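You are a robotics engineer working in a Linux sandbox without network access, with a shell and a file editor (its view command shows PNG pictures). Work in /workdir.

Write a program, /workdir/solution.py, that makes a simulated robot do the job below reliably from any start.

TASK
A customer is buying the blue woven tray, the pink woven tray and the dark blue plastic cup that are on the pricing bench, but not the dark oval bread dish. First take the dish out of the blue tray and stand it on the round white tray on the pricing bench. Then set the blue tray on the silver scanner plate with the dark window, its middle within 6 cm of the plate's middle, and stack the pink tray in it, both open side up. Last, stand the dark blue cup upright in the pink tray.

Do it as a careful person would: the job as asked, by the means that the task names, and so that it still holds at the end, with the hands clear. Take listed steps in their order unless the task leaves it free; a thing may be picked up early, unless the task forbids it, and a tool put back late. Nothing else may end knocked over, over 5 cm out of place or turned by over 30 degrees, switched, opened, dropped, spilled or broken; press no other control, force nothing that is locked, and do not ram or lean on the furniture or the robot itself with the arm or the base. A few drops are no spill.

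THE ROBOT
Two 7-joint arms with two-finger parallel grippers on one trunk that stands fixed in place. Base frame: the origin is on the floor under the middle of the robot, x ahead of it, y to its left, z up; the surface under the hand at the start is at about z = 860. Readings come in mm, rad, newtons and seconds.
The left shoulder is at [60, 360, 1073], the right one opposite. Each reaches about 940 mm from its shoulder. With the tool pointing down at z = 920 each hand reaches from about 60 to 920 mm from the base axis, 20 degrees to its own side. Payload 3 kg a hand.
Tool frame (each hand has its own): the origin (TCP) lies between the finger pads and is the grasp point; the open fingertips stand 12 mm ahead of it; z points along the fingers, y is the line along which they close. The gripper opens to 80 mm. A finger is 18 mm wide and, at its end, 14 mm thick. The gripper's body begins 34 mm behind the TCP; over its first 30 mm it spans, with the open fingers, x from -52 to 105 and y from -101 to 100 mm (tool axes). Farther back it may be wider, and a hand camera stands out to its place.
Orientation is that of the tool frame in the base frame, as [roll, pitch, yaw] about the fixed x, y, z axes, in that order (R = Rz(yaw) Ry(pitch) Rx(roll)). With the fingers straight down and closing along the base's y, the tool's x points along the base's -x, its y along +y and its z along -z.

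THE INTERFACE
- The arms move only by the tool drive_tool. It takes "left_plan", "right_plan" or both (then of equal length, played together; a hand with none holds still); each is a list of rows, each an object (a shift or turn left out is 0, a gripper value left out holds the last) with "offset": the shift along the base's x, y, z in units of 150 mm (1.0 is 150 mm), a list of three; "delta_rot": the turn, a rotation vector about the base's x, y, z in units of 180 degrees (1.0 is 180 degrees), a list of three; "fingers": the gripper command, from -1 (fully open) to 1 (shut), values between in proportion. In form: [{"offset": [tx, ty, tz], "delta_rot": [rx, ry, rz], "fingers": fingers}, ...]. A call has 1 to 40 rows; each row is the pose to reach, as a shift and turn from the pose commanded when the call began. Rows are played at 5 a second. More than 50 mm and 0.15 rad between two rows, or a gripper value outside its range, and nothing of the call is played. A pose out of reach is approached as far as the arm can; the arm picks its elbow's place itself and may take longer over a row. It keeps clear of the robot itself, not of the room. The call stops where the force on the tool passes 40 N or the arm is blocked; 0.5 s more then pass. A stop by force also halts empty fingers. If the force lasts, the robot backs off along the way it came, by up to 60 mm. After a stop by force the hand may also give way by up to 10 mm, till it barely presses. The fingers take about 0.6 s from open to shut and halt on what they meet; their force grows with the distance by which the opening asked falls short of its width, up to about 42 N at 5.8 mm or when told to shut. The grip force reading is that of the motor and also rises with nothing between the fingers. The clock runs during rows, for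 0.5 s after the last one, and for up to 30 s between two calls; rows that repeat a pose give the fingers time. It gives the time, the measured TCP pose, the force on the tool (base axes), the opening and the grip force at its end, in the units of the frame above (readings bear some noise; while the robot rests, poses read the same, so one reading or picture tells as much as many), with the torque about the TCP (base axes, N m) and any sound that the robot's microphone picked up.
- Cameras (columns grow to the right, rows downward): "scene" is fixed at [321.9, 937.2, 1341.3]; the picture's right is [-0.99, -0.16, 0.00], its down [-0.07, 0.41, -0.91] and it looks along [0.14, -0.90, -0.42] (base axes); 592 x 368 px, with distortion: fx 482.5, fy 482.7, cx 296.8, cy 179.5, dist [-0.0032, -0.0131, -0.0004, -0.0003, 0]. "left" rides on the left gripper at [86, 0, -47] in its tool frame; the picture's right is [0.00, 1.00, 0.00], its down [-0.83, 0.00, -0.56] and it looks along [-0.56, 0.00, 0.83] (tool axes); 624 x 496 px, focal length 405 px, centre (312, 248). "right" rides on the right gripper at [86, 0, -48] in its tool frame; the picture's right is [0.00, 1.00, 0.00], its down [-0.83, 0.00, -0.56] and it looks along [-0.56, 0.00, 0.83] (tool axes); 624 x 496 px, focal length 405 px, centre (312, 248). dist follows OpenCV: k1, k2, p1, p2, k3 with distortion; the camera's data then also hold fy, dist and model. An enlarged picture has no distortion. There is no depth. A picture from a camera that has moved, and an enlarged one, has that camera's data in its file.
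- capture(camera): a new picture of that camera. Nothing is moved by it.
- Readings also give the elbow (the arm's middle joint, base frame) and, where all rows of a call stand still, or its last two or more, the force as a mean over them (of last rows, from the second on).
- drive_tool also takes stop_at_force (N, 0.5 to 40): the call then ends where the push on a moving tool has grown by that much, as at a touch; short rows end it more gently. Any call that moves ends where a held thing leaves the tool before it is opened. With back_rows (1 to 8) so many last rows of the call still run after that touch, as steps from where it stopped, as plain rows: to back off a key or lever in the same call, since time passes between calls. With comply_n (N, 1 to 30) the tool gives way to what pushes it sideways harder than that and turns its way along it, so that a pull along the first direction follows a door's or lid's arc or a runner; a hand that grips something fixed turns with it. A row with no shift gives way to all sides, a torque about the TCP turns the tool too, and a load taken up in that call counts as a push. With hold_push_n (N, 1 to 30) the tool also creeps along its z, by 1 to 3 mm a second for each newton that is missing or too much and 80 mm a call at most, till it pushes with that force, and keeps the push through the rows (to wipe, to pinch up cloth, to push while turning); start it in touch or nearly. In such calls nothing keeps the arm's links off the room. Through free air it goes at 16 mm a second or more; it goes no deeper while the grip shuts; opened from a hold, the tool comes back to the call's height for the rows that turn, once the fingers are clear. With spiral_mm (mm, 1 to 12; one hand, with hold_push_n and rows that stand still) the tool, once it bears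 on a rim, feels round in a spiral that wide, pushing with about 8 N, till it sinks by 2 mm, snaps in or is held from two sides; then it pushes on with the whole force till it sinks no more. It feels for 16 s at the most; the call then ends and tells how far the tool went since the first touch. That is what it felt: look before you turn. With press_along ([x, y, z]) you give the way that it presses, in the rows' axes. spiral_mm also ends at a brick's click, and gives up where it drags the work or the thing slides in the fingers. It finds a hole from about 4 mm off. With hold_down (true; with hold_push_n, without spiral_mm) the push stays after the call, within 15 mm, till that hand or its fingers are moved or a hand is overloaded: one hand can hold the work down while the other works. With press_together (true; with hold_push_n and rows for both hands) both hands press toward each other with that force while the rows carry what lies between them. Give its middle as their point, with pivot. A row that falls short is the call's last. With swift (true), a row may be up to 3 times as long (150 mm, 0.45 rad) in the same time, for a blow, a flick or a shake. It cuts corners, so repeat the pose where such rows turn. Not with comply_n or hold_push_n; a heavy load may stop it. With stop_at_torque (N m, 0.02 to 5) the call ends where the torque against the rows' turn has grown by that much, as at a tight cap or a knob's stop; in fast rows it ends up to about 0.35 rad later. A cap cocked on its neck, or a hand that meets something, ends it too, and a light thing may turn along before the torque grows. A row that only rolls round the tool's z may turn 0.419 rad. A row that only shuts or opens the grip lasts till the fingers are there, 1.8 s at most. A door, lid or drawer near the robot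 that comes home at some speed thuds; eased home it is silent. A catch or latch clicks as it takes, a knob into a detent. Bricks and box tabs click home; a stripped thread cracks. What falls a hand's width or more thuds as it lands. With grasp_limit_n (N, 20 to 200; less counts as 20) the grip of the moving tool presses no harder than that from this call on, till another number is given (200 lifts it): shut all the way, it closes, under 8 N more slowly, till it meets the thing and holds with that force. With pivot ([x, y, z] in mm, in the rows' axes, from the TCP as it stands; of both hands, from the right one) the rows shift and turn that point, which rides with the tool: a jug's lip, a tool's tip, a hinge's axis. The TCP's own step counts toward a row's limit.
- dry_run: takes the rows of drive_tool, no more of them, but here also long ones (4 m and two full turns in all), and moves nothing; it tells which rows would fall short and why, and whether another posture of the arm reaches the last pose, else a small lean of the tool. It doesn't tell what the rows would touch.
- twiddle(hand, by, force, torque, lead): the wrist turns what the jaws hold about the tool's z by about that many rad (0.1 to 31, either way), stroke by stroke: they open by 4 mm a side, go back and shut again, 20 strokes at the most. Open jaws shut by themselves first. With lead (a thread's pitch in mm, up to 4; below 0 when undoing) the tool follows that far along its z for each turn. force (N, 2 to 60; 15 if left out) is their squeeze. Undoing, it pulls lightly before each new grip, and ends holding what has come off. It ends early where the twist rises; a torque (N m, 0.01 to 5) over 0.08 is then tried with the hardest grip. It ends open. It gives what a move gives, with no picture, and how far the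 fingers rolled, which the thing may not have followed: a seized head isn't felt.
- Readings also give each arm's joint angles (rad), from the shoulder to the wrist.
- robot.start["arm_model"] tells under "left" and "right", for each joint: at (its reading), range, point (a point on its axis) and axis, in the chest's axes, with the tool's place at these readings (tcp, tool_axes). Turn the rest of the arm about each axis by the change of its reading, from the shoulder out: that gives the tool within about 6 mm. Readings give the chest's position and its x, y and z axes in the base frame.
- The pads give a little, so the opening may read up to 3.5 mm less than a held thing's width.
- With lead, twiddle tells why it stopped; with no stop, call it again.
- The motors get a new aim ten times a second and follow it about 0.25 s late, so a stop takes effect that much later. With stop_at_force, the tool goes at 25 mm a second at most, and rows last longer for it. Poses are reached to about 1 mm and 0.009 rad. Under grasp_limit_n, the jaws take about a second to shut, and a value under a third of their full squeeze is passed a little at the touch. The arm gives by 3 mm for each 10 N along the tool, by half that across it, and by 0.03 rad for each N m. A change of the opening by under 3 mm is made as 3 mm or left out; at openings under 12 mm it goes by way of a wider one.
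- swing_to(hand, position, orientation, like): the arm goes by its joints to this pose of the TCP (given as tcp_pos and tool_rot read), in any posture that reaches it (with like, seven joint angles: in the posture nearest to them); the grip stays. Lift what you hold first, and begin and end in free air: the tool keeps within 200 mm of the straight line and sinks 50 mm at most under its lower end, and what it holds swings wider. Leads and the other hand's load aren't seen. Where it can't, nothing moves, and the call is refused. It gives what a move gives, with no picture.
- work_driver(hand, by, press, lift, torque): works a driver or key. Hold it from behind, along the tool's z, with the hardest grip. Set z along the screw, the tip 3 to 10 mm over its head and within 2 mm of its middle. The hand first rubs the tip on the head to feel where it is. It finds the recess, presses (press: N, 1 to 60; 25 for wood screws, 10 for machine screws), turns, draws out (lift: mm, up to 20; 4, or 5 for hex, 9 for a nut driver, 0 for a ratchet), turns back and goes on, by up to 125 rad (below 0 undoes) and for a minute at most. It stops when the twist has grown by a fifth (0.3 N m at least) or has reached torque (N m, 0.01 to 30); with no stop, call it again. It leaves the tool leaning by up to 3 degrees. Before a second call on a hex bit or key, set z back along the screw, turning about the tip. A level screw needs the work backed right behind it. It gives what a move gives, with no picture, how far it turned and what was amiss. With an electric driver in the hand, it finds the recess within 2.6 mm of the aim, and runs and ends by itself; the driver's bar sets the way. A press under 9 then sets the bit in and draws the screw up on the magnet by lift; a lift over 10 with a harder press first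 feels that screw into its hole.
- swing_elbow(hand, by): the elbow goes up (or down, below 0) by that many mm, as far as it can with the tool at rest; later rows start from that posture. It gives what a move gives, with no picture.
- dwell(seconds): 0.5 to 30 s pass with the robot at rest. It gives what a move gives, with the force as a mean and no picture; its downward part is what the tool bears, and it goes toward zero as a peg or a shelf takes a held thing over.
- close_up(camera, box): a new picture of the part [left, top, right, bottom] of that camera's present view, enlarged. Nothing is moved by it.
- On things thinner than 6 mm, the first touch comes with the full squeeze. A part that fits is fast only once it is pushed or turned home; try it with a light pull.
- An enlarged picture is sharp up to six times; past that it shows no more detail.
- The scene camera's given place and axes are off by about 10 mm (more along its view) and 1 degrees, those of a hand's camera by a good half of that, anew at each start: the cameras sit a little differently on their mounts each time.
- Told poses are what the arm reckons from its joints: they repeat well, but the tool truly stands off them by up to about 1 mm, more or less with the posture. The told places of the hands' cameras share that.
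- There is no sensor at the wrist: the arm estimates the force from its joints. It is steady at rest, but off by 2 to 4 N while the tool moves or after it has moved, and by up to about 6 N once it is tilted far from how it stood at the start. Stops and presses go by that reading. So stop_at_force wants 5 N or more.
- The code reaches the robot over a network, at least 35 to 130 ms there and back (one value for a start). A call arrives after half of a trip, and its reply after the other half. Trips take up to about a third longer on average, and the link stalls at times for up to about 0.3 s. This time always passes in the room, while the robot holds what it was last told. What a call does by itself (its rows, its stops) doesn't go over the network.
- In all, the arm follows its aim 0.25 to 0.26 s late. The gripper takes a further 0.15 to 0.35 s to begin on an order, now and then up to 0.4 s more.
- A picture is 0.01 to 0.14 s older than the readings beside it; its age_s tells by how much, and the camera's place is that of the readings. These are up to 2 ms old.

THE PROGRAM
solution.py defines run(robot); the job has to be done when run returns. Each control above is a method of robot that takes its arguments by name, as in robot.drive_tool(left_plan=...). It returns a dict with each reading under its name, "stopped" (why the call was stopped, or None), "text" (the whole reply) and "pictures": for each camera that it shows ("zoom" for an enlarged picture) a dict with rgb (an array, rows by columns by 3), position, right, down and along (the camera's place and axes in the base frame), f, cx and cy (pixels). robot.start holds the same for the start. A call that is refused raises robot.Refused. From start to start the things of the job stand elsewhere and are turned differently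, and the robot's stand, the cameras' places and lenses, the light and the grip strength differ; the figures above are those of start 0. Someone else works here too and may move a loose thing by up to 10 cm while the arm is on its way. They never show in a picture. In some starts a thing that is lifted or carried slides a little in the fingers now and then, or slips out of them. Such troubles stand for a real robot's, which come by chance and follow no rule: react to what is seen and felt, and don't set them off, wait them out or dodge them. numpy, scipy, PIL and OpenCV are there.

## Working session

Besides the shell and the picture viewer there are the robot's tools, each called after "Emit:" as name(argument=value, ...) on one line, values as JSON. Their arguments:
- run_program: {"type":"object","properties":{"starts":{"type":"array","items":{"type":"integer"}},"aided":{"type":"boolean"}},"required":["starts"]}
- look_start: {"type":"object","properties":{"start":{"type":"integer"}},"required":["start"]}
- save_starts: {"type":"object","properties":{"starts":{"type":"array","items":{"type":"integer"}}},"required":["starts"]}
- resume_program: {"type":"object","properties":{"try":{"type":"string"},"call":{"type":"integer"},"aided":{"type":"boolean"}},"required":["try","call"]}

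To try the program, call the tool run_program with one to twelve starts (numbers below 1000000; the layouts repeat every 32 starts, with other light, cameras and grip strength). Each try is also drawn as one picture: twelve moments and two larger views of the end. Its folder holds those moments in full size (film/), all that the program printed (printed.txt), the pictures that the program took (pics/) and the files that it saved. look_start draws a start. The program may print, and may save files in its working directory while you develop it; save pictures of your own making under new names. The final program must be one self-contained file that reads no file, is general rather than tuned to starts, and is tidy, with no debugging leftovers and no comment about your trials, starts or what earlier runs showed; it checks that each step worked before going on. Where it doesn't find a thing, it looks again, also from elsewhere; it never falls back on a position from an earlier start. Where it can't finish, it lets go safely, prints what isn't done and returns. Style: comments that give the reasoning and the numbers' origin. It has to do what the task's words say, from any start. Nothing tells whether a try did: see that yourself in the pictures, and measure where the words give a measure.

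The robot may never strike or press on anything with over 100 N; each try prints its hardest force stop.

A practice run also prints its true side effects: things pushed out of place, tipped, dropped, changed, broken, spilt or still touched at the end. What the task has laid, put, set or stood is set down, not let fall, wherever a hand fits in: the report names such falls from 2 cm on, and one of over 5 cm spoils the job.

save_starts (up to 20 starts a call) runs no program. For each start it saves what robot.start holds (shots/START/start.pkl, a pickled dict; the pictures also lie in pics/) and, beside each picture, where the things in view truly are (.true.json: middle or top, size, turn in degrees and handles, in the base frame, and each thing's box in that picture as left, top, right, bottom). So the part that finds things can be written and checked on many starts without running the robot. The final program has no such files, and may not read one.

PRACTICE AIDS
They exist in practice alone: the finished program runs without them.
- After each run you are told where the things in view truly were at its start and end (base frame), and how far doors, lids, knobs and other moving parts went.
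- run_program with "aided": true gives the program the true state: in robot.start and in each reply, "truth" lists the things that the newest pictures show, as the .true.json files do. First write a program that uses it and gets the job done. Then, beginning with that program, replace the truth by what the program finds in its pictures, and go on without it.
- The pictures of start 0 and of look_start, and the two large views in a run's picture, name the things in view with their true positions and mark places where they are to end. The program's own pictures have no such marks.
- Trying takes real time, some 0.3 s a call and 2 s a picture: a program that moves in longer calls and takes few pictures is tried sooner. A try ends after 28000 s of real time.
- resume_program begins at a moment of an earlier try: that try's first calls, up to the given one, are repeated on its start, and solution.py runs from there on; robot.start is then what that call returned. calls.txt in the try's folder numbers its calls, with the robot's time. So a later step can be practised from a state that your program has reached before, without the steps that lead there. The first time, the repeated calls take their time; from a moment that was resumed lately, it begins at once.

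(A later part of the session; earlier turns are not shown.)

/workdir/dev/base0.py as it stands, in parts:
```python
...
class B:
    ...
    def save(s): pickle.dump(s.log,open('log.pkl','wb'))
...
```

```bash
cd /workdir; sed -n 520,1010p solution.py
```

```text
def turn_needed(hand, a, b):
    """The turn about the vertical from tool pose a to b, the way round that the wrist allows."""
    arm = [heading(place(pose, WRIST) - SHOULDER[hand]) for pose in (a, b)]
    return wrist_twist(hand, b) - wrist_twist(hand, a) + wrap(arm[1] - arm[0])


def stretch(hand, pose):
    return np.linalg.norm(place(pose, WRIST) - SHOULDER[hand])


def within_reach(hand, pose, spare=0.0):
    """A quick test; the dry run has the last word. The arm is folded at 270 mm, straight at 805."""
    return 270 + spare < stretch(hand, pose) < 798 - spare and abs(wrist_twist(hand, pose)) < 172 - spare / 2


def densify(hand, start, keys, pace):
    """Poses from a first one through all key poses, no farther apart than the pace."""
    poses = []
    for a, b in zip([start] + keys, keys):
        swing = turn_needed(hand, a, b)
        unswung = make_pose(b[:3, 3], turn("z", -swing) @ b[:3, :3])
        rest = rotation_between(a, unswung)
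        angle = np.hypot(np.radians(swing) + rest[2], np.linalg.norm(rest[:2]))
        count = int(max(np.linalg.norm(b[:3, 3] - a[:3, 3]) / pace[0], angle / pace[1])) + 1
        for share in np.arange(1, count + 1) / count:
            pose = blend(a, unswung, share)
            poses.append(make_pose(pose[:3, 3], turn("z", share * swing) @ pose[:3, :3]))
    return poses


def plan_rows(start, poses):
    """Rows for drive_tool. A rotation vector is continued past half a turn instead of flipping."""
    rows, last = [], np.zeros(3)
    for pose in poses:
        vector = rotation_between(start, pose)
        if np.linalg.norm(vector - last) > np.pi:
            vector = vector - 2 * np.pi * unit(vector + 1e-9)
        last = vector
        rows.append({"offset": ((pose[:3, 3] - start[:3, 3]) / 150).tolist(),
                     "delta_rot": (vector / np.pi).tolist()})
    return rows


def looking_at(eye, target, facing):
    """The tool pose whose camera looks from the eye at the target, the fingers towards `facing`."""
    along = unit(np.asarray(target, float) - eye)
    down = unit(np.cross(along, direction(facing + 90)))
    return make_pose(eye, np.c_[np.cross(down, along), down, along]) @ np.linalg.inv(CAMERA)


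class Arms:
    """Absolute moves, grips and calibrated pictures on top of the robot's calls."""

    def __init__(self, robot):
        self.robot = robot
        self.reading = robot.start
        self.aim = {hand: self.measured(hand) for hand in HANDS}
        self.mount = {hand: np.zeros(6) for hand in HANDS}
        self.shut = {hand: False for hand in HANDS}

    def measured(self, hand):
        rotation = Rotation.from_euler("xyz", self.reading[hand + "_tool_rot"]).as_matrix()
        return make_pose(self.reading[hand + "_tcp_pos"], rotation)

    def opening(self, hand):
        return self.reading[hand + "_opening"]

    def holds(self, hand):
        """Shut on nothing the fingers read 0; on the thinnest wall, a tray's, about 2 mm."""
        return self.shut[hand] and self.opening(hand) > 0.7

    def play(self, paths, opening=None, **options):
        """Play a list of poses for each hand given. True if nothing stopped or held back an arm."""
        length = max(map(len, paths.values()))
        paths = {hand: poses + poses[-1:] * (length - len(poses)) for hand, poses in paths.items()}
        calls = -(-length // 40)
        for part in np.array_split(np.arange(length), calls):
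            plans = {hand + "_plan": plan_rows(self.aim[hand], [poses[i] for i in part])
                     for hand, poses in paths.items()}
            if opening is not None:
                for row in itertools.chain(*plans.values()):
                    row["fingers"] = 1 - opening / 40
                self.shut.update(dict.fromkeys(paths, opening == 0))
            self.reading = self.robot.drive_tool(**plans, **options)
            if "left the tool" in self.reading["text"]:   # the fingers may not have closed up yet
                self.shut.update(dict.fromkeys(paths, False))
            # Rows count from the commanded pose. A load bends the arm off it, but only a call
            # that is cut short resets it to the measured one.
            if self.reading["stopped"] or "out of reach" in self.reading["text"]:
                self.aim.update({hand: self.measured(hand) for hand in paths})
                return False
            self.aim.update({hand: poses[part[-1]] for hand, poses in paths.items()})
        return True

    def is_wound_up(self, hand):
        """The shoulder's first and third joints can drift against each other till one is at its end."""
        return np.abs(self.reading[hand + "_joint angles"][0:3:2]).max() > 1.0

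    def raise_elbow(self, hand):
        """Close to its shoulder the arm leans back and swings its elbow out. Reaching forward from
        there would lead the elbow round the shoulder, and wind the arm up."""
        _, lean, swing = self.reading[hand + "_joint angles"][:3]
        if lean < 0 and abs(swing) > 0.6:
            self.reading = self.robot.swing_elbow(hand=hand, by=200)

    def reset_posture(self, hand):
        """Swing an arm that is in free air back to the posture that the job began with."""
        start = self.robot.start
        try:
            self.reading = self.robot.swing_to(hand=hand, position=start[hand + "_tcp_pos"],
                                               orientation=start[hand + "_tool_rot"],
                                               like=start[hand + "_joint angles"])
        except self.robot.Refused as refusal:
            print(f"The {hand} arm stays as it is: {refusal}")
        self.aim[hand] = self.measured(hand)

    def move(self, hand, keys, pace=BRISK, **options):
        return self.move_both({hand: keys}, pace, **options)

    def move_both(self, keys, pace=BRISK, **options):
        """Go through key poses; the last is held for one row, so that a picture is not blurred."""
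        paths = {hand: densify(hand, self.aim[hand], poses + poses[-1:], pace)
                 for hand, poses in keys.items()}
        return self.play(paths, **options)

    def set_fingers(self, hand, opening, **options):
        return self.play({hand: [self.aim[hand]] * 3}, opening, **options)

    def can_follow(self, hand, other_pose, keys):
        """Dry-run a path of up to 30 key poses, with the other hand at a given pose."""
        other = OTHER[hand]
        poses = densify(hand, self.aim[hand], keys, (400, 0.8))[:40]
        aside = densify(other, self.aim[other], [other_pose], (400, 0.8))
        aside += aside[-1:] * (len(poses) - len(aside))
        try:
            reply = self.robot.dry_run(**{hand + "_plan": plan_rows(self.aim[hand], poses),
                                          other + "_plan": plan_rows(self.aim[other], aside)})
        except self.robot.Refused:
            return False
        return "fall short" not in reply["text"]

    def look(self, hand):
        """A picture from a hand's camera, with the fingers and the other arm masked."""
        view = View(self.robot.capture(camera=hand)["pictures"][hand], self.mount[hand])
        for side in HANDS:
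            for corners in fingers(self.opening(side), margin=4):
                view.cover(view.covered, place(self.measured(side), corners))
        other = self.measured(OTHER[hand])
        for box in HAND_BOXES:
            view.cover(view.covered, place(other, box_corners(*box)))
        joints = (place(other, WRIST), self.reading[OTHER[hand] + "_elbow"])
        link = box_corners((-70,) * 3, (70,) * 3)
        view.cover(view.covered, np.vstack([link + joint for joint in joints]))
        return view


# ---------------------------------------------------------------- planning

# The counter's built-in fittings, as boxes in the plate's frame, measured on pictures.
FITTINGS = np.array([
    [(243, -1000, 0), (400, 1000, 300)],    # jar, spare cups and bottle along the back wall
    [(220, -220, 0), (400, 135, 70)],       # keys and label roll
    [(220, 135, 0), (400, 215, 200)],       # hand scanner
    [(250, -140, 0), (400, 40, 450)],       # display
    [(85, -357, 0), (320, -223, 110)],      # label printer
    [(140, -1000, 0), (400, -380, 90)],     # stamp and pens
    [(-460, -1000, 0), (400, -680, 40)],    # cloth
    [(-154, 835, 0), (400, 1000, 900)],     # shelves
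], float)
FRONT_EDGE = -455.0     # of the bench, in the plate's frame

BACK_OFF = 70.0         # from a pinch back along the fingers to where they are clear of the rim
AIR = 1120.0            # a TCP this high passes over everything loose, however the hand is turned
TIGHT, ROOMY = 6.0, 22.0    # least gap allowed (vision is good to 2 mm), and the gap that is plenty
HEADROOM = 15.0         # under a carried thing: enough to pass, little to fall if it slips
SPARE = 12.0            # of the reach is left unplanned, for the corrections after later looks
PRESS = 2.0             # aiming this much too low makes sure of the landing and costs under 10 N
NEAR = 40.0             # a thing this near its goal is set down without another look
NEST = 5.0              # one tray rests this much higher in the other

# Only things whose own step is still to come may be put aside for a step.
MAY_MAKE_WAY = {"dish": ["cup", "pink", "blue"], "blue": ["cup", "pink"], "pink": ["cup"], "cup": []}


@dataclass
class Grip:
    """How the fingers take a thing."""
    opening: float      # on the way in and out
    holding: float      # what the fingers shut to
    force: float        # N at most
    draw: float         # the thing is first drawn back along the fingers,
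    lift: float         # then lifted straight up, and only then turned or carried
    brush: float = 0.0  # the fingers may come this much closer to things than the rest of the hand

    def __post_init__(self):
        self.skin = hand_skin(self.opening, self.holding, margin=-self.brush)


# On a wall, with 20 mm of play to each side and the full squeeze.
PINCH = Grip(opening=44, holding=0, force=200, draw=0, lift=30)
# Round a fallen cup, which may lie against a wall: lightly, as it is thin, then out from under any
# rim, and high enough to swing it upright.
CLASP = Grip(opening=80, holding=70, force=20, draw=40, lift=70, brush=4)


class Room:
    """The fittings and the given things as obstacles: a point cloud and a map of heights."""
    CELL, HALF = 5.0, 220

    def __init__(self, plate, poses, keep_free=()):
        self.to_plate = np.linalg.inv(plate)
        self.heights = np.zeros((2 * self.HALF, 2 * self.HALF), np.float32)
        bodies = [[place(plate, box_corners(*box))] for box in FITTINGS]
        clouds = [np.zeros((1, 3)), *keep_free]
        for name, pose in poses.items():
            # Hands and things come from above, so the space under a flared rim counts as filled.
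            shape = SHAPES[name]
            clouds += [place(pose, shape.skin)] + [place(pose, shape.rim) - drop * UP for drop in range(0, 60, 6)]
            bodies.append([place(pose, shape.corners), place(pose, shape.foot + shape.floor * UP)])
        self.tree = cKDTree(np.vstack(clouds))
        # From the lowest body up, draw its top and then, for a vessel, its floor.
        for part in itertools.chain(*sorted(bodies, key=lambda parts: parts[0][:, 2].max())):
            cv2.fillConvexPoly(self.heights, cv2.convexHull(self.cells(part)), part[:, 2].max() - BENCH)
        self.heights = cv2.dilate(self.heights, cv2.getStructuringElement(cv2.MORPH_ELLIPSE, (7, 7)))

    def cells(self, points):
        cells = np.rint(place(self.to_plate, points)[:, :2] / self.CELL) + self.HALF
        return np.clip(cells, 0, 2 * self.HALF - 1).astype(np.int32)

    def gap(self, points):
        """The least distance from the points to an obstacle, as far as it is under ROOMY."""
        local = place(self.to_plate, points)[:, None]
        outside = np.maximum(np.maximum(FITTINGS[:, 0] - local, local - FITTINGS[:, 1]), 0)
        return min(self.tree.query(points, distance_upper_bound=ROOMY)[0].min(),
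                   np.sqrt((outside ** 2).sum(2).min()), ROOMY)

    def hand_gap(self, grip, tool):
        points = place(tool, grip.skin)
        return min(self.gap(points), points[:, 2].min() - BENCH)

    def approach_gap(self, grip, tool):
        """The hand's least gap at a grip and on its way in."""
        gap = self.hand_gap(grip, tool)
        return gap if gap < TIGHT else min(gap, self.hand_gap(grip, backed_off(tool)))

    def rise(self, points):
        """How far the points must be raised to be over everything within 15 mm of them."""
        column, row = self.cells(points).T
        return (BENCH + self.heights[row, column] - points[:, 2]).max()


def crowding(gap):
    """Cost of a gap: nothing when roomy, 2 when tight, and forbidden below that."""
    return 2 * ((ROOMY - gap) / (ROOMY - TIGHT)) ** 2 if gap >= TIGHT else np.inf


def strain(hand, tool):
    """Cost of a pose near the wrist's limit, so close that the elbow swings out, so far that the
    arm is nearly straight, or on the other arm's side."""
    twist, reach = abs(wrist_twist(hand, tool)), stretch(hand, tool)
    excess = ((twist - 140) / 40, (twist - 158) / 4, (330 - reach) / 30, (reach - 760) / 40,
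              -SIDE[hand] * tool[1, 3] / 300)
    return np.maximum(excess, 0).sum()


def upright(tool, degrees):
    """The tool rolled about the rim towards the vertical, which lifts the gripper's low corner."""
    return tool @ make_pose(rotation=turn("x", degrees * np.sign(tool[2, 1])))


def rolls(shape):
    """(cost, degrees) by which the hand may stand more upright than the wall at pick or release."""
    return [(degrees / 10, degrees) for degrees in (0, 5, 10, 14, 18, 22, 26) if degrees <= shape.wall]


def pinches(shape, pose):
    """Each way to pinch a thing with the pads flat on its wall, as a list of variants: (cost, tool
    pose in the thing's frame once it is held, tool pose for the pick).

    Long things are taken at mid-side, where their weight has the least leverage."""
    bearings = (90, -90) if shape.period else range(0, 360, 20)
    offsets = (0, 30, -30) if shape.radius > 200 else (0,)
    lean = np.radians(shape.wall)
    for bearing, offset, side in itertools.product(bearings, offsets, (1, -1)):
        out, along = direction(bearing), direction(bearing + 90)
        x, z = side * along, -(out * np.sin(lean) + UP * np.cos(lean))
        position = out * shape.pinch[0] + UP * shape.pinch[1] + offset * along
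        held = make_pose(position, np.c_[x, np.cross(z, x), z])
        yield [(abs(offset) / 30 + cost, held, upright(pose @ held, roll)) for cost, roll in rolls(shape)]


def clasps(shape, pose, leans):
    """The same for the cup on its side, taken round its body near the end that the hand leans to.

    The more the hand leans towards the mouth now, the less it leans once the cup stands. With the
    TCP 8 mm over the cup's axis, the gripper's body clears that end. Rolled round the axis, the
    hand gets a finger between the cup and a wall; at 28 degrees the other one is 5 mm off the floor."""
    for lean, side in itertools.product(leans, (1, -1)):
        z = -turn("y", -lean)[:, 0]
        over = make_pose((shape.height - 13 if lean > 0 else 25) * UP - 8 * z,
                         np.c_[np.cross(side * direction(90), z), side * direction(90), z])
        yield [((45 - lean + abs(roll)) / 20, held, pose @ held) for roll in (0, 15, -15, 28, -28)
               for held in [level_pose(0, 0, 0, heading(pose[2, :3]) + roll) @ over]]


def backed_off(tool, distance=BACK_OFF):
    return shifted(tool, -distance * tool[:3, 2])


def in_air(hand, tool):
    """Straight above, or drawn towards the shoulder where that would stretch the arm."""
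    raised = shifted(tool, max(AIR - tool[2, 3], 0) * UP)
    return shifted(raised, max(stretch(hand, raised) - 770, 0) * direction(heading(SHOULDER[hand] - tool[:3, 3])))


def drooping(shape, held):
    """Where a thing's skin gets to if it slides down to its rim in the pinch.

    The lip then parts the pads, and the thing sags by its leverage: a tray by 12 degrees."""
    sag = np.radians(shape.pinch[0] / 11) * unit(np.cross(held[:3, 3], UP))
    return place(nudged(np.eye(4), np.r_[0, 0, shape.pinch[1] - shape.height, sag], held[:3, 3]), shape.skin)


@dataclass
class Target:
    """Where a thing is to go: (cost, pose) for each acceptable pose, and the vessel that is in."""
    goals: list
    vessel: str = None
    aside: bool = False     # only out of the way for now


def release_pose(name, target, goal, held, roll):
    """The tool's pose when it lets go. The sag in the grip ends as the thing lands.

    A finger does not fit between nested walls, so a tray is let go with its far side resting in
    the other (6 degrees of roll) and the outer fingertip 4 mm over that one's rim (27 mm up)."""
    sag = max(np.degrees(np.arcsin(abs(held[2, 1]))) - SHAPES[name].wall, 0)
    if name == "pink" and target.vessel:
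        return shifted(upright(goal @ held, sag + max(roll, 6)), 27 * UP)
    return shifted(upright(goal @ held, sag + roll), -PRESS * UP)


@dataclass
class Plan:
    """One move of one thing."""
    cost: float
    name: str
    hand: str
    grip: Grip
    held: np.ndarray    # the tool in the thing's frame while it is carried
    pick: np.ndarray    # the tool when it takes hold
    goal: np.ndarray = None   # the thing when it has been set down
    put: np.ndarray = None    # the tool when it lets go


class Planner:
    """Chooses hand, grip, goal and route for bringing one thing to a target.

    Costs have no unit: 1 is a mild drawback, such as a gap of 11 mm or a wrist 10 degrees off the wall."""

    def __init__(self, plate, poses, name, target, keep_free=()):
        self.name, self.shape, self.pose, self.target = name, SHAPES[name], poses[name], target
        others = {other: pose for other, pose in poses.items() if other != name}
        self.room = Room(plate, others)
        self.loaded = name != "cup" and any(self.shape.bears(self.pose, place(pose, SHAPES[other].skin))
                                            for other, pose in others.items())
        others.pop(target.vessel, None)
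        # The finger that lets go of a tray or the dish is meant to come close to the vessel's rim.
        self.beside = self.room if name == "cup" else Room(plate, others)
        reserved = Room(plate, others, keep_free)
        least = TIGHT if target.vessel == "blue" else 0   # where one tray stands, the other fits too
        # A goal close beside something taller than the vessels would mean a high carry.
        goals = [(cost + crowding(max(reserved.gap(skin), least)) + max(reserved.rise(skin) - 70, 0) / 50, goal)
                 for cost, goal in target.goals for skin in [place(goal, self.shape.skin)]]
        self.goals = sorted((item for item in goals if item[0] < np.inf), key=lambda item: item[0])

    def plans(self):
        """All plans that are clear and in reach, the best first; none while it bears another thing."""
        if self.loaded:
            return []
        ways = [(PINCH, variants) for variants in pinches(self.shape, self.pose)]
        if self.name == "cup" and is_lying(self.pose):
            leans = range(45, -46 if any(is_lying(goal) for _, goal in self.goals) else 0, -10)
            ways += [(CLASP, variants) for variants in clasps(self.shape, self.pose, leans)]
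        plans = []
        for hand, (grip, variants) in itertools.product(HANDS, ways):
            picks = [Plan(cost + strain(hand, pick) + crowding(self.room.approach_gap(grip, pick)),
                          self.name, hand, grip, held, pick) for cost, held, pick in variants
                     if within_reach(hand, pick, SPARE) and within_reach(hand, backed_off(pick), SPARE)]
            if picks:
                plans.append(self.with_ending(min(picks, key=lambda plan: plan.cost), SPARE))
        return sorted(filter(None, plans), key=lambda plan: plan.cost)

    def with_ending(self, plan, spare):
        """The plan with the best goal and release for its grip, or None."""
        best, bound = None, np.inf
        for (cost, goal), (more, roll) in itertools.product(self.goals, rolls(self.shape)):
            cost += plan.cost + more
            if cost >= bound:
                continue
            put = release_pose(self.name, self.target, goal, plan.held, roll)
            if within_reach(plan.hand, put, spare) and within_reach(plan.hand, shifted(put, 80 * UP), spare):
                cost += strain(plan.hand, put) + abs(turn_needed(plan.hand, plan.pick, put)) / 300
                cost += crowding(self.beside.hand_gap(plan.grip, put)) if cost < bound else 0
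                if cost < bound:
                    best, bound = replace(plan, cost=cost, goal=goal, put=put), cost
        return best

    def route(self, plan, start):
        """Tool poses that carry the thing level and as low as it can go from `start` to over its goal.

        The turn is tried early, throughout and late, and the way straight and bowed. On a long
        way there has to be room for the thing to droop."""
        hand, held = plan.hand, plan.held
        cloud = np.vstack([place(held, hand_skin(plan.grip.holding)), self.shape.skin]
                          + [drooping(self.shape, held)] * int(apart(start, plan.goal) > NEAR))
        stance = make_pose(rotation=plan.goal[:3, :3])
        yaw = heading((start @ held)[:3, 0]) - heading((stance @ held)[:3, 0])
        swing = turn_needed(hand, level_pose(*start[:3, 3], yaw) @ stance @ held, plan.goal @ held)
        way = plan.goal[:3, 3] - start[:3, 3]
        length = np.linalg.norm(way[:2])
        shares = np.linspace(0, 1, int((length + abs(np.radians(swing)) * self.shape.radius) / 20) + 2)
        best, bound = None, np.inf
        for (begin, end), bow in itertools.product(((0, 1), (0, 0.6), (0.4, 1)), (0, 0.15, -0.15, 0.3, -0.3)):
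            spots = start[:3, 3] + np.outer(shares, way) + bow * np.outer(np.sin(np.pi * shares), np.cross(UP, way))
            yaws = yaw + swing * np.clip((shares - begin) / (end - begin), 0, 1)
            poses = [level_pose(x, y, BENCH, angle) @ stance for (x, y, _), angle in zip(spots, yaws)]
            lifts = maximum_filter1d([self.room.rise(place(pose, cloud)) for pose in poses], 3) + HEADROOM
            lifts = np.minimum(np.maximum.accumulate(lifts), np.maximum.accumulate(lifts[::-1])[::-1])
            tools = [shifted(pose, lift * UP) @ held for pose, lift in zip(poses, lifts)]
            cost = lifts.max() + lifts.mean() + 100 * abs(bow) + 10 * (end - begin < 1)
            if cost < bound and lifts.max() < 220 and all(within_reach(hand, tool) for tool in tools):
                best, bound = tools, cost
        return best


def floor_pose(name, pose):
    """The level frame on a vessel's floor."""
    return level_pose(*pose[:2, 3], pose[2, 3] + SHAPES[name].floor, yaw_of(pose))


def target_for(name, plate, poses):
    """Where the task wants a thing."""
    if name == "dish":
        # Crosswise, and up to 22 mm off the middle away from the plate: the trays need the room.
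        floor = floor_pose("round", poses["round"])
        away = np.clip((360 - apart(floor, plate)) / 3, 0, 22) * -plate[:3, 0]
        return Target([(abs(off) / 10, level_pose(*(floor[:3, 3] + away), yaw_of(plate) + yaw + off))
                       for yaw in (90, -90) for off in (0, 15, -15, 30, -30)], "round")
    if name == "blue":
        # Of the 60 mm that the task allows, 45 may be used to keep clear of the neighbours.
        grid = [(x, y) for x in range(-45, 46, 15) for y in range(-45, 46, 15) if np.hypot(x, y) <= 45]
        return Target([((x * x + y * y) / 45 ** 2 + abs(off) / 20, plate @ level_pose(x, y, 0, yaw + off))
                       for x, y in grid for yaw in (90, -90) for off in (0, 7, -7, 15, -15)])
    if name == "pink":
        return Target([(0, poses["blue"] @ level_pose(0, 0, NEST, yaw)) for yaw in (0, 180)], "blue")
    # The cup's foot (radius 28) stays 15 mm inside the tray's floor (138 by 94 from the middle).
    floor = floor_pose("pink", poses["pink"])
    return Target([(np.hypot(x, y) / 100, floor @ level_pose(x, y, 0, yaw))
                   for x in (0, 45, -45, 90, -90) for y in (0, 25, -25, 50, -50)
                   for yaw in range(0, 360, 30)], "pink")


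def remoteness(shape, pose, wish):
    """Cost of a pose that differs from a wished-for one."""
    turned = abs(wrap(yaw_of(pose) - yaw_of(wish), shape.period)) if shape.period else 0
    return apart(pose, wish) / 150 + turned / 50


def parking_for(name, plate, pose, wish, limit=np.inf):
    """Places on the bare bench round a thing's pose, the more like a wished-for pose the better."""
    shape = SHAPES[name]
    turns = (0, 20, -20, 50, -50, 80, -80) if shape.period else range(0, 360, 60)
    shifts = range(-200, 201, 40)
    goals = [level_pose(pose[0, 3] + x, pose[1, 3] + y, BENCH, yaw_of(pose) + off)
             for x, y, off in itertools.product(shifts, shifts, turns)]
    return Target([(cost, goal) for goal in goals if (cost := remoteness(shape, goal, wish)) < limit
                   and place(np.linalg.inv(plate) @ goal, shape.foot)[:, 0].min() > FRONT_EDGE + 40], aside=True)


def relaying_for(plate, pose):
    """Places for the fallen cup to lie, a hand's width clear of the trays and near the robot.

    When it lies crosswise there, a hand that leans to either end is in reach."""
    grid = itertools.product((-180, -240), (360, 420, -360, -420), (90, -90), (0, 30, -30))
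    spots = [(abs(off) / 30, plate @ level_pose(x, y, BENCH - PLATE_TOP, yaw + off) @ ON_ITS_SIDE)
             for x, y, yaw, off in grid]
    return Target([(cost + apart(spot, pose) / 300, spot @ level_pose(0, 0, 0, roll))
                   for cost, spot in spots for roll in range(0, 360, 30)], aside=True)
```

```bash
cd /workdir; sed -n 1010,1486p solution.py
```

```text
def direct_choices(name, plate, poses):
    """(cost, planner, plan) for each way to do a step, or first to put aside a thing that crowds it."""
    target = target_for(name, plate, poses)
    planner = Planner(plate, poses, name, target)
    options = [(plan.cost, planner, plan) for plan in planner.plans()]
    for blocker in (other for other in MAY_MAKE_WAY[name] if other in poses):
        rest = {other: pose for other, pose in poses.items() if other != blocker}
        for free in Planner(plate, rest, name, target).plans()[:1]:
            cost = free.cost + 2.5   # an extra move is worth a little more than one tight gap
            if all(cost < option[0] for option in options):
                needed = [place(tool, free.grip.skin) for tool in (free.pick, backed_off(free.pick), free.put)]
                needed.append(place(free.goal, SHAPES[name].skin))
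                parking = parking_for(blocker, plate, poses[blocker], poses[blocker])
                aside = Planner(plate, poses, blocker, parking, needed)
                options += [(cost + plan.cost / 100, aside, plan) for plan in aside.plans()]
    return options


def halfway_choices(name, plate, poses):
    """The same for taking a thing part of the way, where no one grip reaches from pick to goal."""
    pose, goals = poses[name], Planner(plate, poses, name, target_for(name, plate, poses)).goals
    if name == "cup" and is_lying(pose):
        target = relaying_for(plate, pose)
    elif goals:
        wish = goals[0][1]
        # A move has to gain at least 40 mm or 12 degrees, unless it sets the thing upright.
        closer = np.inf if is_lying(pose) else remoteness(SHAPES[name], pose, wish) - 0.25
        target = parking_for(name, plate, pose, wish, closer)
    else:
        return []
    planner = Planner(plate, poses, name, target)
    return [(plan.cost, planner, plan) for plan in planner.plans()]


# ---------------------------------------------------------------- keeping track of the things

AREA = (200, -750, 1000, 750)   # the part of the bench that the arms can work on
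VESSEL = {"dish": "round", "pink": "blue", "cup": "pink"}   # what goes into what


def convincing(fit):
    """Shadows take up to 40 % of a true outline's edges; a false one seldom finds half."""
    return fit.shown > 0.3 and fit.support > (0.6 if fit.doubt else 0.5)


class Scene:
    """Where the things are, as last seen. What is not to be found has no pose."""

    def __init__(self, plate):
        self.plate = plate
        self.poses = {}

    def sights(self, name, views):
        """The views, masked for the things that reach higher than this one and so can hide it."""
        bodies = {other: place(pose, SHAPES[other].corners) for other, pose in self.poses.items()}
        top = bodies.pop(name)[:, 2].max() if name in bodies else BENCH + SHAPES[name].height
        return [(view, view.mask([body for body in bodies.values() if body[:, 2].max() > top + 3]))
                for view in views]

    def ground(self, name, pose):
        """The height of a thing's foot if it stands at this place."""
        if name == "pink" and "blue" in self.poses and apart(pose, self.poses["blue"]) < 30:
            return self.poses["blue"][2, 3] + NEST
        for vessel in ("pink", "blue", "round") if name in ("dish", "cup") else ():
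            if vessel in self.poses and apart(pose, self.poses[vessel]) < 120:
                return floor_pose(vessel, self.poses[vessel])[2, 3]
        return PLATE_TOP if apart(pose, self.plate) < 120 else BENCH

    def standing_at(self, name, pose):
        return level_pose(*pose[:2, 3], self.ground(name, pose), yaw_of(pose))

    def fit(self, name, sights, guess, freedom, doubt=0.0):
        """A fit that counts for nothing if it lies in the bench or takes the blue tray for the pink."""
        fit = fit_outline(sights, SHAPES[name], guess, freedom)
        if (place(fit.pose, SHAPES[name].corners)[:, 2].min() < BENCH - 7
                or name == "pink" and blueness(sights, fit.pose) > 0.35):
            return replace(fit, support=0.0, points=0)
        return replace(fit, doubt=doubt)

    def check(self, name, sights, last):
        """Fit a thing where it was last, standing or leaning as it did then."""
        fits = [self.fit(name, sights, self.standing_at(name, last), STANDING)]
        if tilt_of(last) > 1:
            fits.append(self.fit(name, sights, last, RESTING, doubt=0.05))
        return max(fits, key=lambda fit: fit.merit)

    def search(self, name, sights):
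        """The best fit anywhere. It takes much to believe that a thing does not stand, for a
        tilted outline can also follow the edge of the thing's shadow."""
        guesses = standing_guesses(sights, SHAPES[name], BENCH, AREA)
        fits = [self.fit(name, sights, self.standing_at(name, guess), STANDING, doubt=0.1) for guess in guesses]
        fits += [self.fit(name, sights, guess, ANY_POSE, doubt=0.25) for guess in guesses]
        best = max(fits, key=lambda fit: fit.support * (fit.shown > 0.3))
        if tilt_of(best.pose) > 2:   # from above, a steep lean looks much like a slight one
            fits += [self.fit(name, sights, SHAPES[name].tipped(best.pose, more), ANY_POSE, doubt=0.25)
                     for more in (5, 10, 15)]
        if name == "cup":   # it may lie on its side, or lean in a tray's corner
            tips = [np.r_[0, 0, 0, np.radians(45) * direction(yaw)] for yaw in range(0, 360, 45)]
            fits += [self.fit(name, sights, nudged(guess, tip, SHAPES[name].middle(guess)), ANY_POSE, doubt=0.2)
                     for guess in guesses for tip in tips]
            spots = [self.standing_at(name, guess) for guess in standing_guesses(sights, LYING_CUP, BENCH, AREA)]
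            fits += [self.fit(name, sights, spot @ level_pose(0, 0, 0, yaw) @ ON_ITS_SIDE, FALLEN, doubt=0.1)
                     for spot in spots for yaw in (0, 180)]
        return max(fits, key=lambda fit: fit.merit * convincing(fit) + fit.shown / 10)

    def update(self, views, held=None):
        """Bring the poses up to date, the tallest things first. Returns the names of those
        that are neither seen nor hidden at their last place."""
        doubtful, stacked = set(), self.is_done("pink")
        for name in ("cup", "dish", "pink", "blue", "round"):
            if name == held:
                continue
            sights, last = self.sights(name, views), self.poses.get(name)
            fit = None if last is None else self.check(name, sights, last)
            if fit and fit.shown < 0.2 and not (name == "blue" and stacked and not self.is_done("pink")):
                continue   # out of sight: no news
            if not fit or fit.support < 0.8:
                other = self.search(name, sights)
                if convincing(other) and not (fit and fit.merit > other.merit):
                    fit = other
            if fit and convincing(fit):
                self.poses[name] = fit.pose if last is None else turned_like(fit.pose, last, SHAPES[name].period)
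            elif name == "blue" and stacked and "pink" in self.poses:
                # Not to be seen, so it is still under the pink tray, wherever that was pushed.
                self.poses[name] = self.standing_at(name, self.poses["pink"])
            elif not fit or fit.shown > 0.3:
                doubtful.add(name)
                if fit and fit.support < 0.4:
                    del self.poses[name]
        return doubtful

    def shift_from(self, name, pose):
        """How far any part of a thing now is from where it was at that pose."""
        if name not in self.poses:
            return np.inf
        corners = SHAPES[name].corners
        return np.linalg.norm(place(pose, corners) - place(self.poses[name], corners), axis=1).max()

    def follow_grip(self, plan, tool, views):
        """The tool's pose in the held thing's frame, or None if the thing is not seen in the fingers.

        Things sag and swing (rad) in the pinch and slide down (mm); mostly a little, at times far."""
        sights, pinch = self.sights(plan.name, views), tool[:3, 3]
        expected = tool @ np.linalg.inv(plan.held)
        for sags, swings, slides in (((0, 0.07, -0.07), (0, 0.07, -0.07), (0,)),
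                                     ((0, 0.2, -0.2), np.linspace(-0.7, 0.7, 9), (0, 12, 24))):
            guesses = [nudged(expected, np.r_[0, 0, -slide, sag * tool[:3, 0] + swing * tool[:3, 1]], pinch)
                       for sag, swing, slide in itertools.product(sags, swings, slides)]
            fits = [fit_outline(sights, SHAPES[plan.name], guess, IN_GRIP, pivot=pinch) for guess in guesses]
            best = max(fits, key=lambda fit: fit.points * (1.15 if fit is fits[0] else 1))
            if best.support > 0.7:
                break
        held = np.linalg.inv(best.pose) @ tool
        held[2, 3] = max(held[2, 3], min(plan.held[2, 3], SHAPES[plan.name].pinch[1]))   # nothing slides upward
        self.poses[plan.name] = tool @ np.linalg.inv(held)
        return held if best.support > 0.55 else None

    def is_done(self, name):
        """Whether a thing stands level where the task wants it."""
        if name not in self.poses or VESSEL.get(name, name) not in self.poses:
            return False
        pose, below = self.poses[name], self.poses[VESSEL[name]] if name in VESSEL else self.plate
        x, y, z = np.abs(place(np.linalg.inv(below), pose[:3, 3]))
        in_place = {
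            "dish": np.hypot(x, y) < 57,   # its foot (43 mm aside) is on the round tray's floor (100 mm)
            "blue": np.hypot(x, y) < 57,   # the task's 60 mm, less what vision may be off
            "pink": np.hypot(x, y) < 15 and abs(wrap(yaw_of(pose) - yaw_of(below), 180)) < 6,
            "cup": x < 120 and y < 80,     # on the tray's floor
        }[name]
        return in_place and z < NEST + 10 and tilt_of(pose) < 5


# ---------------------------------------------------------------- the job

STEPS = {
    "dish": "stand the bread dish on the round white tray",
    "blue": "set the blue tray on the scanner plate",
    "pink": "stack the pink tray in the blue one",
    "cup": "stand the cup in the pink tray",
}
TOUCH = 15.0    # N: well over the force reading's drift of 6 N, far under anything that harms
LANDING = 25.0  # N: that, and what it takes for a wall to turn in the pinch as its thing lands
ROUNDS = 16     # four moves do the job; the rest is for putting aside and for setbacks


class Setback(Exception):
    """Something did not go as planned; a new survey decides how to go on."""


def overview(hand, middle):
    """From 600 mm up a picture spans 920 mm, so the two hands cover the counter between them.

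    The hand is not sent further out than 440 mm, where the arm is nearly straight at this height."""
    eye = np.array([min(middle[0] - 320, 440), middle[1] + 100 + 300 * SIDE[hand], 1460])
    return looking_at(eye, (middle[0] - 140, eye[1], BENCH), 0)


def watching(hand, point, busy=()):
    """Looking at a point from the hand's own side, 330 mm clear of the places where the other is busy."""
    side = SIDE[hand]
    y = side * (max(side * spot[1] for spot in (point, *busy)) + 330)
    return looking_at(np.array([np.clip(point[0] - 150, 330, 500), np.clip(y, -600, 500), 1420]), point, -50 * side)


def lookout(plan):
    """Where the free hand waits and watches the goal."""
    return watching(OTHER[plan.hand], plan.goal[:3, 3], [plan.pick[:3, 3]])


def way_in(plan):
    """Over all things, then down to where the fingers point at the grip."""
    return [in_air(plan.hand, backed_off(plan.pick)), backed_off(plan.pick)]


class Job:
    """Looks, plans and moves until all steps are seen to be done."""

    def __init__(self, robot):
        self.arms = Arms(robot)
        self.scene = None
        self.failed = []        # picks that have ended in a setback since the last good move
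        self.to_redo = set()    # things to be set down anew, even if they are in place
        self.trail = []         # the way that the held thing has come

    # ---- looking

    def look_from(self, poses):
        """Take empty hands to these poses and return their views."""
        if not self.arms.move_both({hand: [pose] for hand, pose in poses.items()}, opening=80):
            for hand, pose in poses.items():   # one arm's trouble has halted both
                if not self.arms.move(hand, [pose], opening=80):
                    self.arms.reset_posture(hand)
                    self.arms.move(hand, [pose], opening=80)
        return [self.arms.look(hand) for hand in poses]

    def find_window(self):
        """The plate's window, sought in front of the robot and then further round."""
        for middle in ((760, -100), (850, 100), (850, -250), (620, 0)):
            views = self.look_from({hand: overview(hand, middle) for hand in HANDS})
            fit = fit_window(views, AREA)
            if fit.shown > 0.6 and fit.support > 0.7:
                return level_pose(*fit.pose[:2, 3], PLATE_TOP, wrap(yaw_of(fit.pose), 180))
        raise Setback("the scanner plate is not to be seen")

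    def calibrate_camera(self, hand, window, asides):
        """Show a camera the window from afar and from two bearings; returns the plate's pose.

        The window is seen off the picture's middle, which tells the camera's roll from its own turn."""
        middle, views = window[:3, 3], []
        for aside, askance in zip(asides, (-110, 110)):
            bearing = heading(middle - SHOULDER[hand]) + aside * SIDE[hand]
            point = middle + askance * SIDE[hand] * direction(bearing + 90)
            poses = [looking_at(middle - back * direction(bearing) + 330 * UP, point, bearing)
                     for back in range(230, 430, 20)]
            views += self.look_from({hand: next((p for p in poses if within_reach(hand, p)), poses[-1])})
        views += self.look_from({hand: overview(hand, middle)})
        self.arms.mount[hand], plate = calibrate(views, window)
        return plate

    def calibrate_cameras(self):
        """The plate's pose. Each camera finds it to about 1.5 mm; if they differ by more than
        twice that, one was misled, and both look again from other bearings."""
        window = self.find_window()
        for asides in ((-35, 25), (-20, 35)):
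            found = [self.calibrate_camera(hand, window, asides) for hand in HANDS]
            if apart(*found) < 4:
                break
        return blend(*found, 0.5)

    def survey(self):
        """Find all things afresh, looking again from elsewhere while one is missing."""
        scene, middle = self.scene, self.scene.plate[:3, 3]
        views = self.look_from({hand: overview(hand, middle) for hand in HANDS})
        for hand in filter(self.arms.is_wound_up, HANDS):
            self.arms.reset_posture(hand)
            self.arms.move(hand, [overview(hand, middle)])
        for offset in ((-150, 0), (-250, 400), (0, 300), None):
            if len(scene.poses) < len(SHAPES):
                scene.update(views)   # what stands in what is known only after a first pass
            doubtful = scene.update(views)
            if not (doubtful and offset):
                break
            views += self.look_from({hand: watching(hand, middle + (offset[0], offset[1] * SIDE[hand], 0))
                                     for hand in HANDS})
        scene.poses = {name: pose for name, pose in scene.poses.items() if name not in doubtful}

    def look_round(self, held=None):
        """Update the scene from where the hands are; given the plan of a held thing, return its grip."""
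        views = [self.arms.look(hand) for hand in HANDS]
        grip = held and self.scene.follow_grip(held, self.arms.measured(held.hand), views)
        if held and grip is None:
            raise Setback(f"the {SHAPES[held.name].label} is not where the fingers should hold it")
        self.scene.update(views, held=held and held.name)
        return grip

    # ---- one move of one thing

    def choose(self, name):
        """The best plan for a step that the arm can follow.

        A pick within 40 mm and 45 degrees of one that has failed costs more, so another is tried."""
        for needed in (name, VESSEL.get(name, name)):
            if needed not in self.scene.poses:
                raise Setback(f"the {SHAPES[needed].label} is not to be seen")

        def cost(option):
            pick = option[2].pick
            return option[0] + 1.5 * sum(apart(pick, old) < 40 and np.linalg.norm(rotation_between(pick, old)) < 0.8
                                         for old in self.failed)

        for choices in (direct_choices, halfway_choices):
            for _, planner, plan in sorted(choices(name, self.scene.plate, self.scene.poses), key=cost):
                route = planner.route(plan, planner.pose)
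                if not route:
                    continue
                keys = [*way_in(plan), plan.pick, *route[:-1:len(route) // 20 + 1], route[-1], plan.put]
                if self.arms.can_follow(plan.hand, lookout(plan), keys):
                    return plan, planner.target
        raise Setback(f"no clear grip on the {SHAPES[name].label} is in reach")

    def pick_up(self, plan):
        """Go in along the fingers, grip and lift. Anything may be moved meanwhile, so look twice:
        on arrival, and with the fingertips (12 mm ahead of the TCP) as far again over the rim."""
        arms, scene, hand, name = self.arms, self.scene, plan.hand, plan.name
        label, planned = SHAPES[name].label, dict(scene.poses)
        arms.move_both({hand: way_in(plan)[:1], OTHER[hand]: [lookout(plan)]})   # the lookout may fall short
        if arms.reading["stopped"] or not arms.move(hand, way_in(plan), opening=plan.grip.opening):
            raise Setback(f"the hand was stopped on its way to the {label}")
        for distance in (SHAPES[name].height - SHAPES[name].pinch[1] + 24, 0):
            self.look_round()
            for other, pose in planned.items():
                # Two sightings of a thing at rest agree within 12 mm. Where setbacks go on, they do
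                # not, and the closer look has to count.
                if scene.shift_from(other, pose) > 12 * (1 + len(self.failed)):
                    raise Setback(f"the {SHAPES[other].label} is no longer where it was")
            pick = scene.poses[name] @ np.linalg.inv(planned[name]) @ plan.pick
            if not arms.move(hand, [backed_off(pick, distance)], GENTLE, stop_at_force=TOUCH):
                raise Setback(f"the fingers met something at the {label}")
        arms.set_fingers(hand, 0, grasp_limit_n=plan.grip.force)
        if not arms.holds(hand):
            raise Setback(f"the fingers missed the {label}")
        self.trail = [pick]
        drawn = backed_off(scene.poses[name] @ plan.held, plan.grip.draw)
        self.move_held(plan, [drawn] * (plan.grip.draw > 0) + [shifted(drawn, plan.grip.lift * UP)], SLOW)

    def move_held(self, plan, keys, pace, may_end_short=0.0, **options):
        """Move a held thing, and make sure that it is still held and has arrived."""
        arms, label = self.arms, SHAPES[plan.name].label
        arms.move(plan.hand, keys, pace, **options)
        if not arms.holds(plan.hand):
            raise Setback(f"the {label} slipped out of the fingers")
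        left = [np.linalg.norm(key[:3, 3] - arms.aim[plan.hand][:3, 3]) for key in keys]
        self.trail += keys[:np.argmin(left) + 1]
        if left[-1] > may_end_short + 5:
            raise Setback(f"the {label} was held up on its way")

    def carry(self, plan, route):
        """Follow a route in stages of 80 mm; False as soon as the opening tells that the thing has
        slid or sagged, for a tray that hangs from its lip would sweep the bench."""
        width = self.arms.opening(plan.hand)
        for stage in range(0, len(route), 4):
            self.arms.raise_elbow(plan.hand)
            self.move_held(plan, route[stage:stage + 4], GENTLE)
            if abs(self.arms.opening(plan.hand) - width) > 0.8:
                return False
        return True

    def bring(self, plan, target):
        """Carry the held thing over its goal, looking again at both after every long way."""
        scene, name = self.scene, plan.name
        for _ in range(8):
            known = dict(scene.poses)
            plan = replace(plan, cost=0, pick=self.arms.aim[plan.hand], held=self.look_round(plan))
            # 7 mm further up the wall, the pads are on the lip of a tray or the dish.
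            if name != "cup" and plan.held[2, 3] > SHAPES[name].pinch[1] + 7:
                raise Setback(f"the {SHAPES[name].label} has slid down and hangs from its lip")
            if VESSEL.get(name, name) not in scene.poses and not target.aside:
                raise Setback(f"the {SHAPES[VESSEL[name]].label} is no longer where it was")
            poses = {**known, **scene.poses}
            target = replace(target, goals=[(0, plan.goal)]) if target.aside else target_for(name, scene.plate, poses)
            planner = Planner(scene.plate, poses, name, target)
            plan = planner.with_ending(plan, SPARE / 2) or planner.with_ending(plan, 0)
            route = plan and planner.route(plan, poses[name])
            if not route:
                break
            if self.carry(plan, route) and apart(plan.goal, poses[name]) <= NEAR:
                return plan
        raise Setback(f"there is no clear way for the {SHAPES[name].label}")

    def set_down(self, plan):
        """Lower the held thing onto its goal and let go."""
        level = plan.goal @ plan.held
        # Stay level for as long as the gripper's low corner allows: it rises 1.7 mm a degree of roll.
        roll = np.degrees(np.linalg.norm(rotation_between(level, plan.put)))
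        low = shifted(level, (plan.put[2, 3] - level[2, 3] + 1.7 * roll + PRESS) * UP)
        # A thing that has slid down in the pinch lands early, and after a stop the hand yields 10 mm.
        self.move_held(plan, [low, plan.put], SLOW, may_end_short=20, stop_at_force=LANDING)
        self.let_go(plan, level)
        self.scene.poses[plan.name] = plan.goal

    def put_back(self, plan):
        """Return the held thing the way it came. If that fails, or if it hangs from its lip (over
        4 mm thick) and would be dragged far, lower it onto what is under it."""
        arms, scene, hand, name = self.arms, self.scene, plan.hand, plan.name
        rest, to_thing = self.trail[0], np.linalg.inv(plan.held)
        dragged = name != "cup" and arms.opening(hand) > 4 and len(self.trail) > 14
        if dragged or not arms.move(hand, [arms.aim[hand]] + self.trail[:0:-1], GENTLE):
            room = Room(scene.plate, {other: pose for other, pose in scene.poses.items() if other != name})
            rest = shifted(arms.aim[hand], room.rise(place(arms.aim[hand] @ to_thing, SHAPES[name].skin)) * UP)
        if arms.holds(hand):
            arms.move(hand, [rest], SLOW, stop_at_force=LANDING)
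        scene.poses[name] = rest @ to_thing

    def let_go(self, plan, along):
        """Open and leave along the wall, so that the rim cannot catch on the outer pad."""
        arms, hand = self.arms, plan.hand
        arms.set_fingers(hand, plan.grip.opening)
        arms.move(hand, [shifted(arms.aim[hand], -BACK_OFF * along[:3, 2])], GENTLE)
        arms.move(hand, [in_air(hand, arms.aim[hand])])

    def move_thing(self, plan, target):
        """Carry out a plan. Whatever happens, the hand ends empty and above all things."""
        try:
            self.pick_up(plan)
            self.set_down(self.bring(plan, target))
        except (Setback, self.arms.robot.Refused):
            self.failed.append(plan.pick)
            self.to_redo.add(plan.name)
            if self.arms.holds(plan.hand):
                self.put_back(plan)
            self.let_go(plan, self.arms.aim[plan.hand])
            raise
        self.failed.clear()

    # ---- the whole

    def to_do(self):
        """The steps not seen to be done. What fell into its place is set down again properly,
        except for the pink tray, which no finger can take out of the blue one."""
        return [name for name in STEPS
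                if not (self.scene and self.scene.is_done(name)) or name in self.to_redo - {"pink"}]

    def work(self):
        """Take the first open step, survey, and so on, until none is left or nothing more helps."""
        self.scene = Scene(self.calibrate_cameras())
        self.survey()
        idle = 0    # rounds on end in which there was nothing to try
        for _ in range(ROUNDS):
            if not self.to_do() or idle == 3:
                return
            name, idle = self.to_do()[0], idle + 1
            self.to_redo.discard(name)
            try:
                choice = self.choose(name)
                idle = 0
                self.move_thing(*choice)
            except (Setback, self.arms.robot.Refused) as setback:
                print(f"Setback: {setback}.")
            if idle == 2 and name in ("blue", "pink"):
                # What was set down before may have been pushed so that it leaves the hand no room.
                self.to_redo.add("dish" if name == "blue" else "blue")
            self.survey()


def run(robot):
    """Do the job, and tell what is left undone."""
    job = Job(robot)
    try:
        job.work()
    except (Setback, robot.Refused) as reason:
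        print(f"Stopped: {reason}.")
    for name in job.to_do():
        print(f"Not done: {STEPS[name]}.")
    if not job.to_do():
        print("All done.")
```

```bash
cd /workdir; ls runs/030_start312/pics | tail -30; python3 -c "
from PIL import Image
import glob
d='runs/030_start312/pics/'
fs=['083_left','084_right','092_left','093_right']
im=Image.new('RGB',(1248,992))
for i,f in enumerate(fs): im.paste(Image.open(d+f+'.png'),((i%2)*624,(i//2)*496))
im.save('/tmp/m312.png')
"; cat runs/030_start312/pics/093_right.json; ls dev; cat dev/build.sh; cat dev/resume.py; cat dev/sub.py
```

```text
084_right.json
084_right.png
092_left.json
092_left.png
093_right.json
093_right.png
095_left.json
095_left.png
096_right.json
096_right.png
099_left.json
099_left.png
100_right.json
100_right.png
102_left.json
102_left.png
103_right.json
103_right.png
106_left.json
106_left.png
107_right.json
107_right.png
109_left.json
109_left.png
110_right.json
110_right.png
112_left.json
112_left.png
113_right.json
113_right.png
{"position": [439.7, -298.9, 1460.4], "right": [-0.0009, 1.0, -0.0014], "down": [0.9565, 0.0012, 0.2916], "along": [0.2916, -0.0011, -0.9565], "f": 405.4, "cx": 312.0, "cy": 248.0, "age_s": 0.112}bak1
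base0.py
build.sh
devlog.py
drop.py
e1.py
e2.py
e3.py
e4.py
e5.py
ed1.py
ed2.py
grips.py
last_dev_solution.py
mont.py
off.py
ov.py
p1_geom.py
p2_vision.py
p3_arms.py
p4_plan.py
p5_job.py
pics.py
resume.py
scan.py
sub.py
t1.py
t10.py
t11.py
t12.py
t13.py
t14.py
t15.py
t16.py
t17.py
t18.py
t19.py
t2.py
t20.py
t21.py
t22.py
t23.py
t24.py
t25.py
t3.py
t4.py
t5.py
t6.py
t7.py
t8.py
t9.py
vis0.py
zoom.py
#!/bin/bash
# ./build.sh [dev ["{'cup':1}"]]
cd /workdir/dev
cat p1_geom.py p2_vision.py p3_arms.py p4_plan.py p5_job.py > ../solution.py
[ "$1" = dev ] && cat devlog.py >> ../solution.py
[ -n "$2" ] && { echo "DROP_P = $2" >> ../solution.py; cat drop.py >> ../solution.py; }
python3 -m py_compile ../solution.py && wc -l ../solution.py
# python3 resume.py run n : dev build that takes over the state known before call n
import sys,pickle,os
os.system('./build.sh dev')
S=[r for r in pickle.load(open('/workdir/runs/%s/shots.pkl'%sys.argv[1],'rb')) if 'update' in r and r['n']<=int(sys.argv[2])][-1]
L=lambda a:'np.array(%r)'%a.tolist()
open('/workdir/solution.py','a').write('''
def _cal(self):
    self.arms.mount = {%s}
    return %s
Job.calibrate_cameras = _cal
_si = Scene.__init__
def _sinit(self, plate):
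    _si(self, plate); self.poses = {%s}; JOB[0].to_redo.add("cup")
Scene.__init__ = _sinit
'''%(', '.join('%r: %s'%(k,L(v)) for k,v in S['mount'].items()),L(S['plate']),', '.join('%r: %s'%(k,L(v)) for k,v in S['after'].items())))
def sub(path, old, new):
    path='/workdir/dev/'+path
    s=open(path).read(); assert s.count(old)==1,(path,old,s.count(old)); open(path,'w').write(s.replace(old,new))
```

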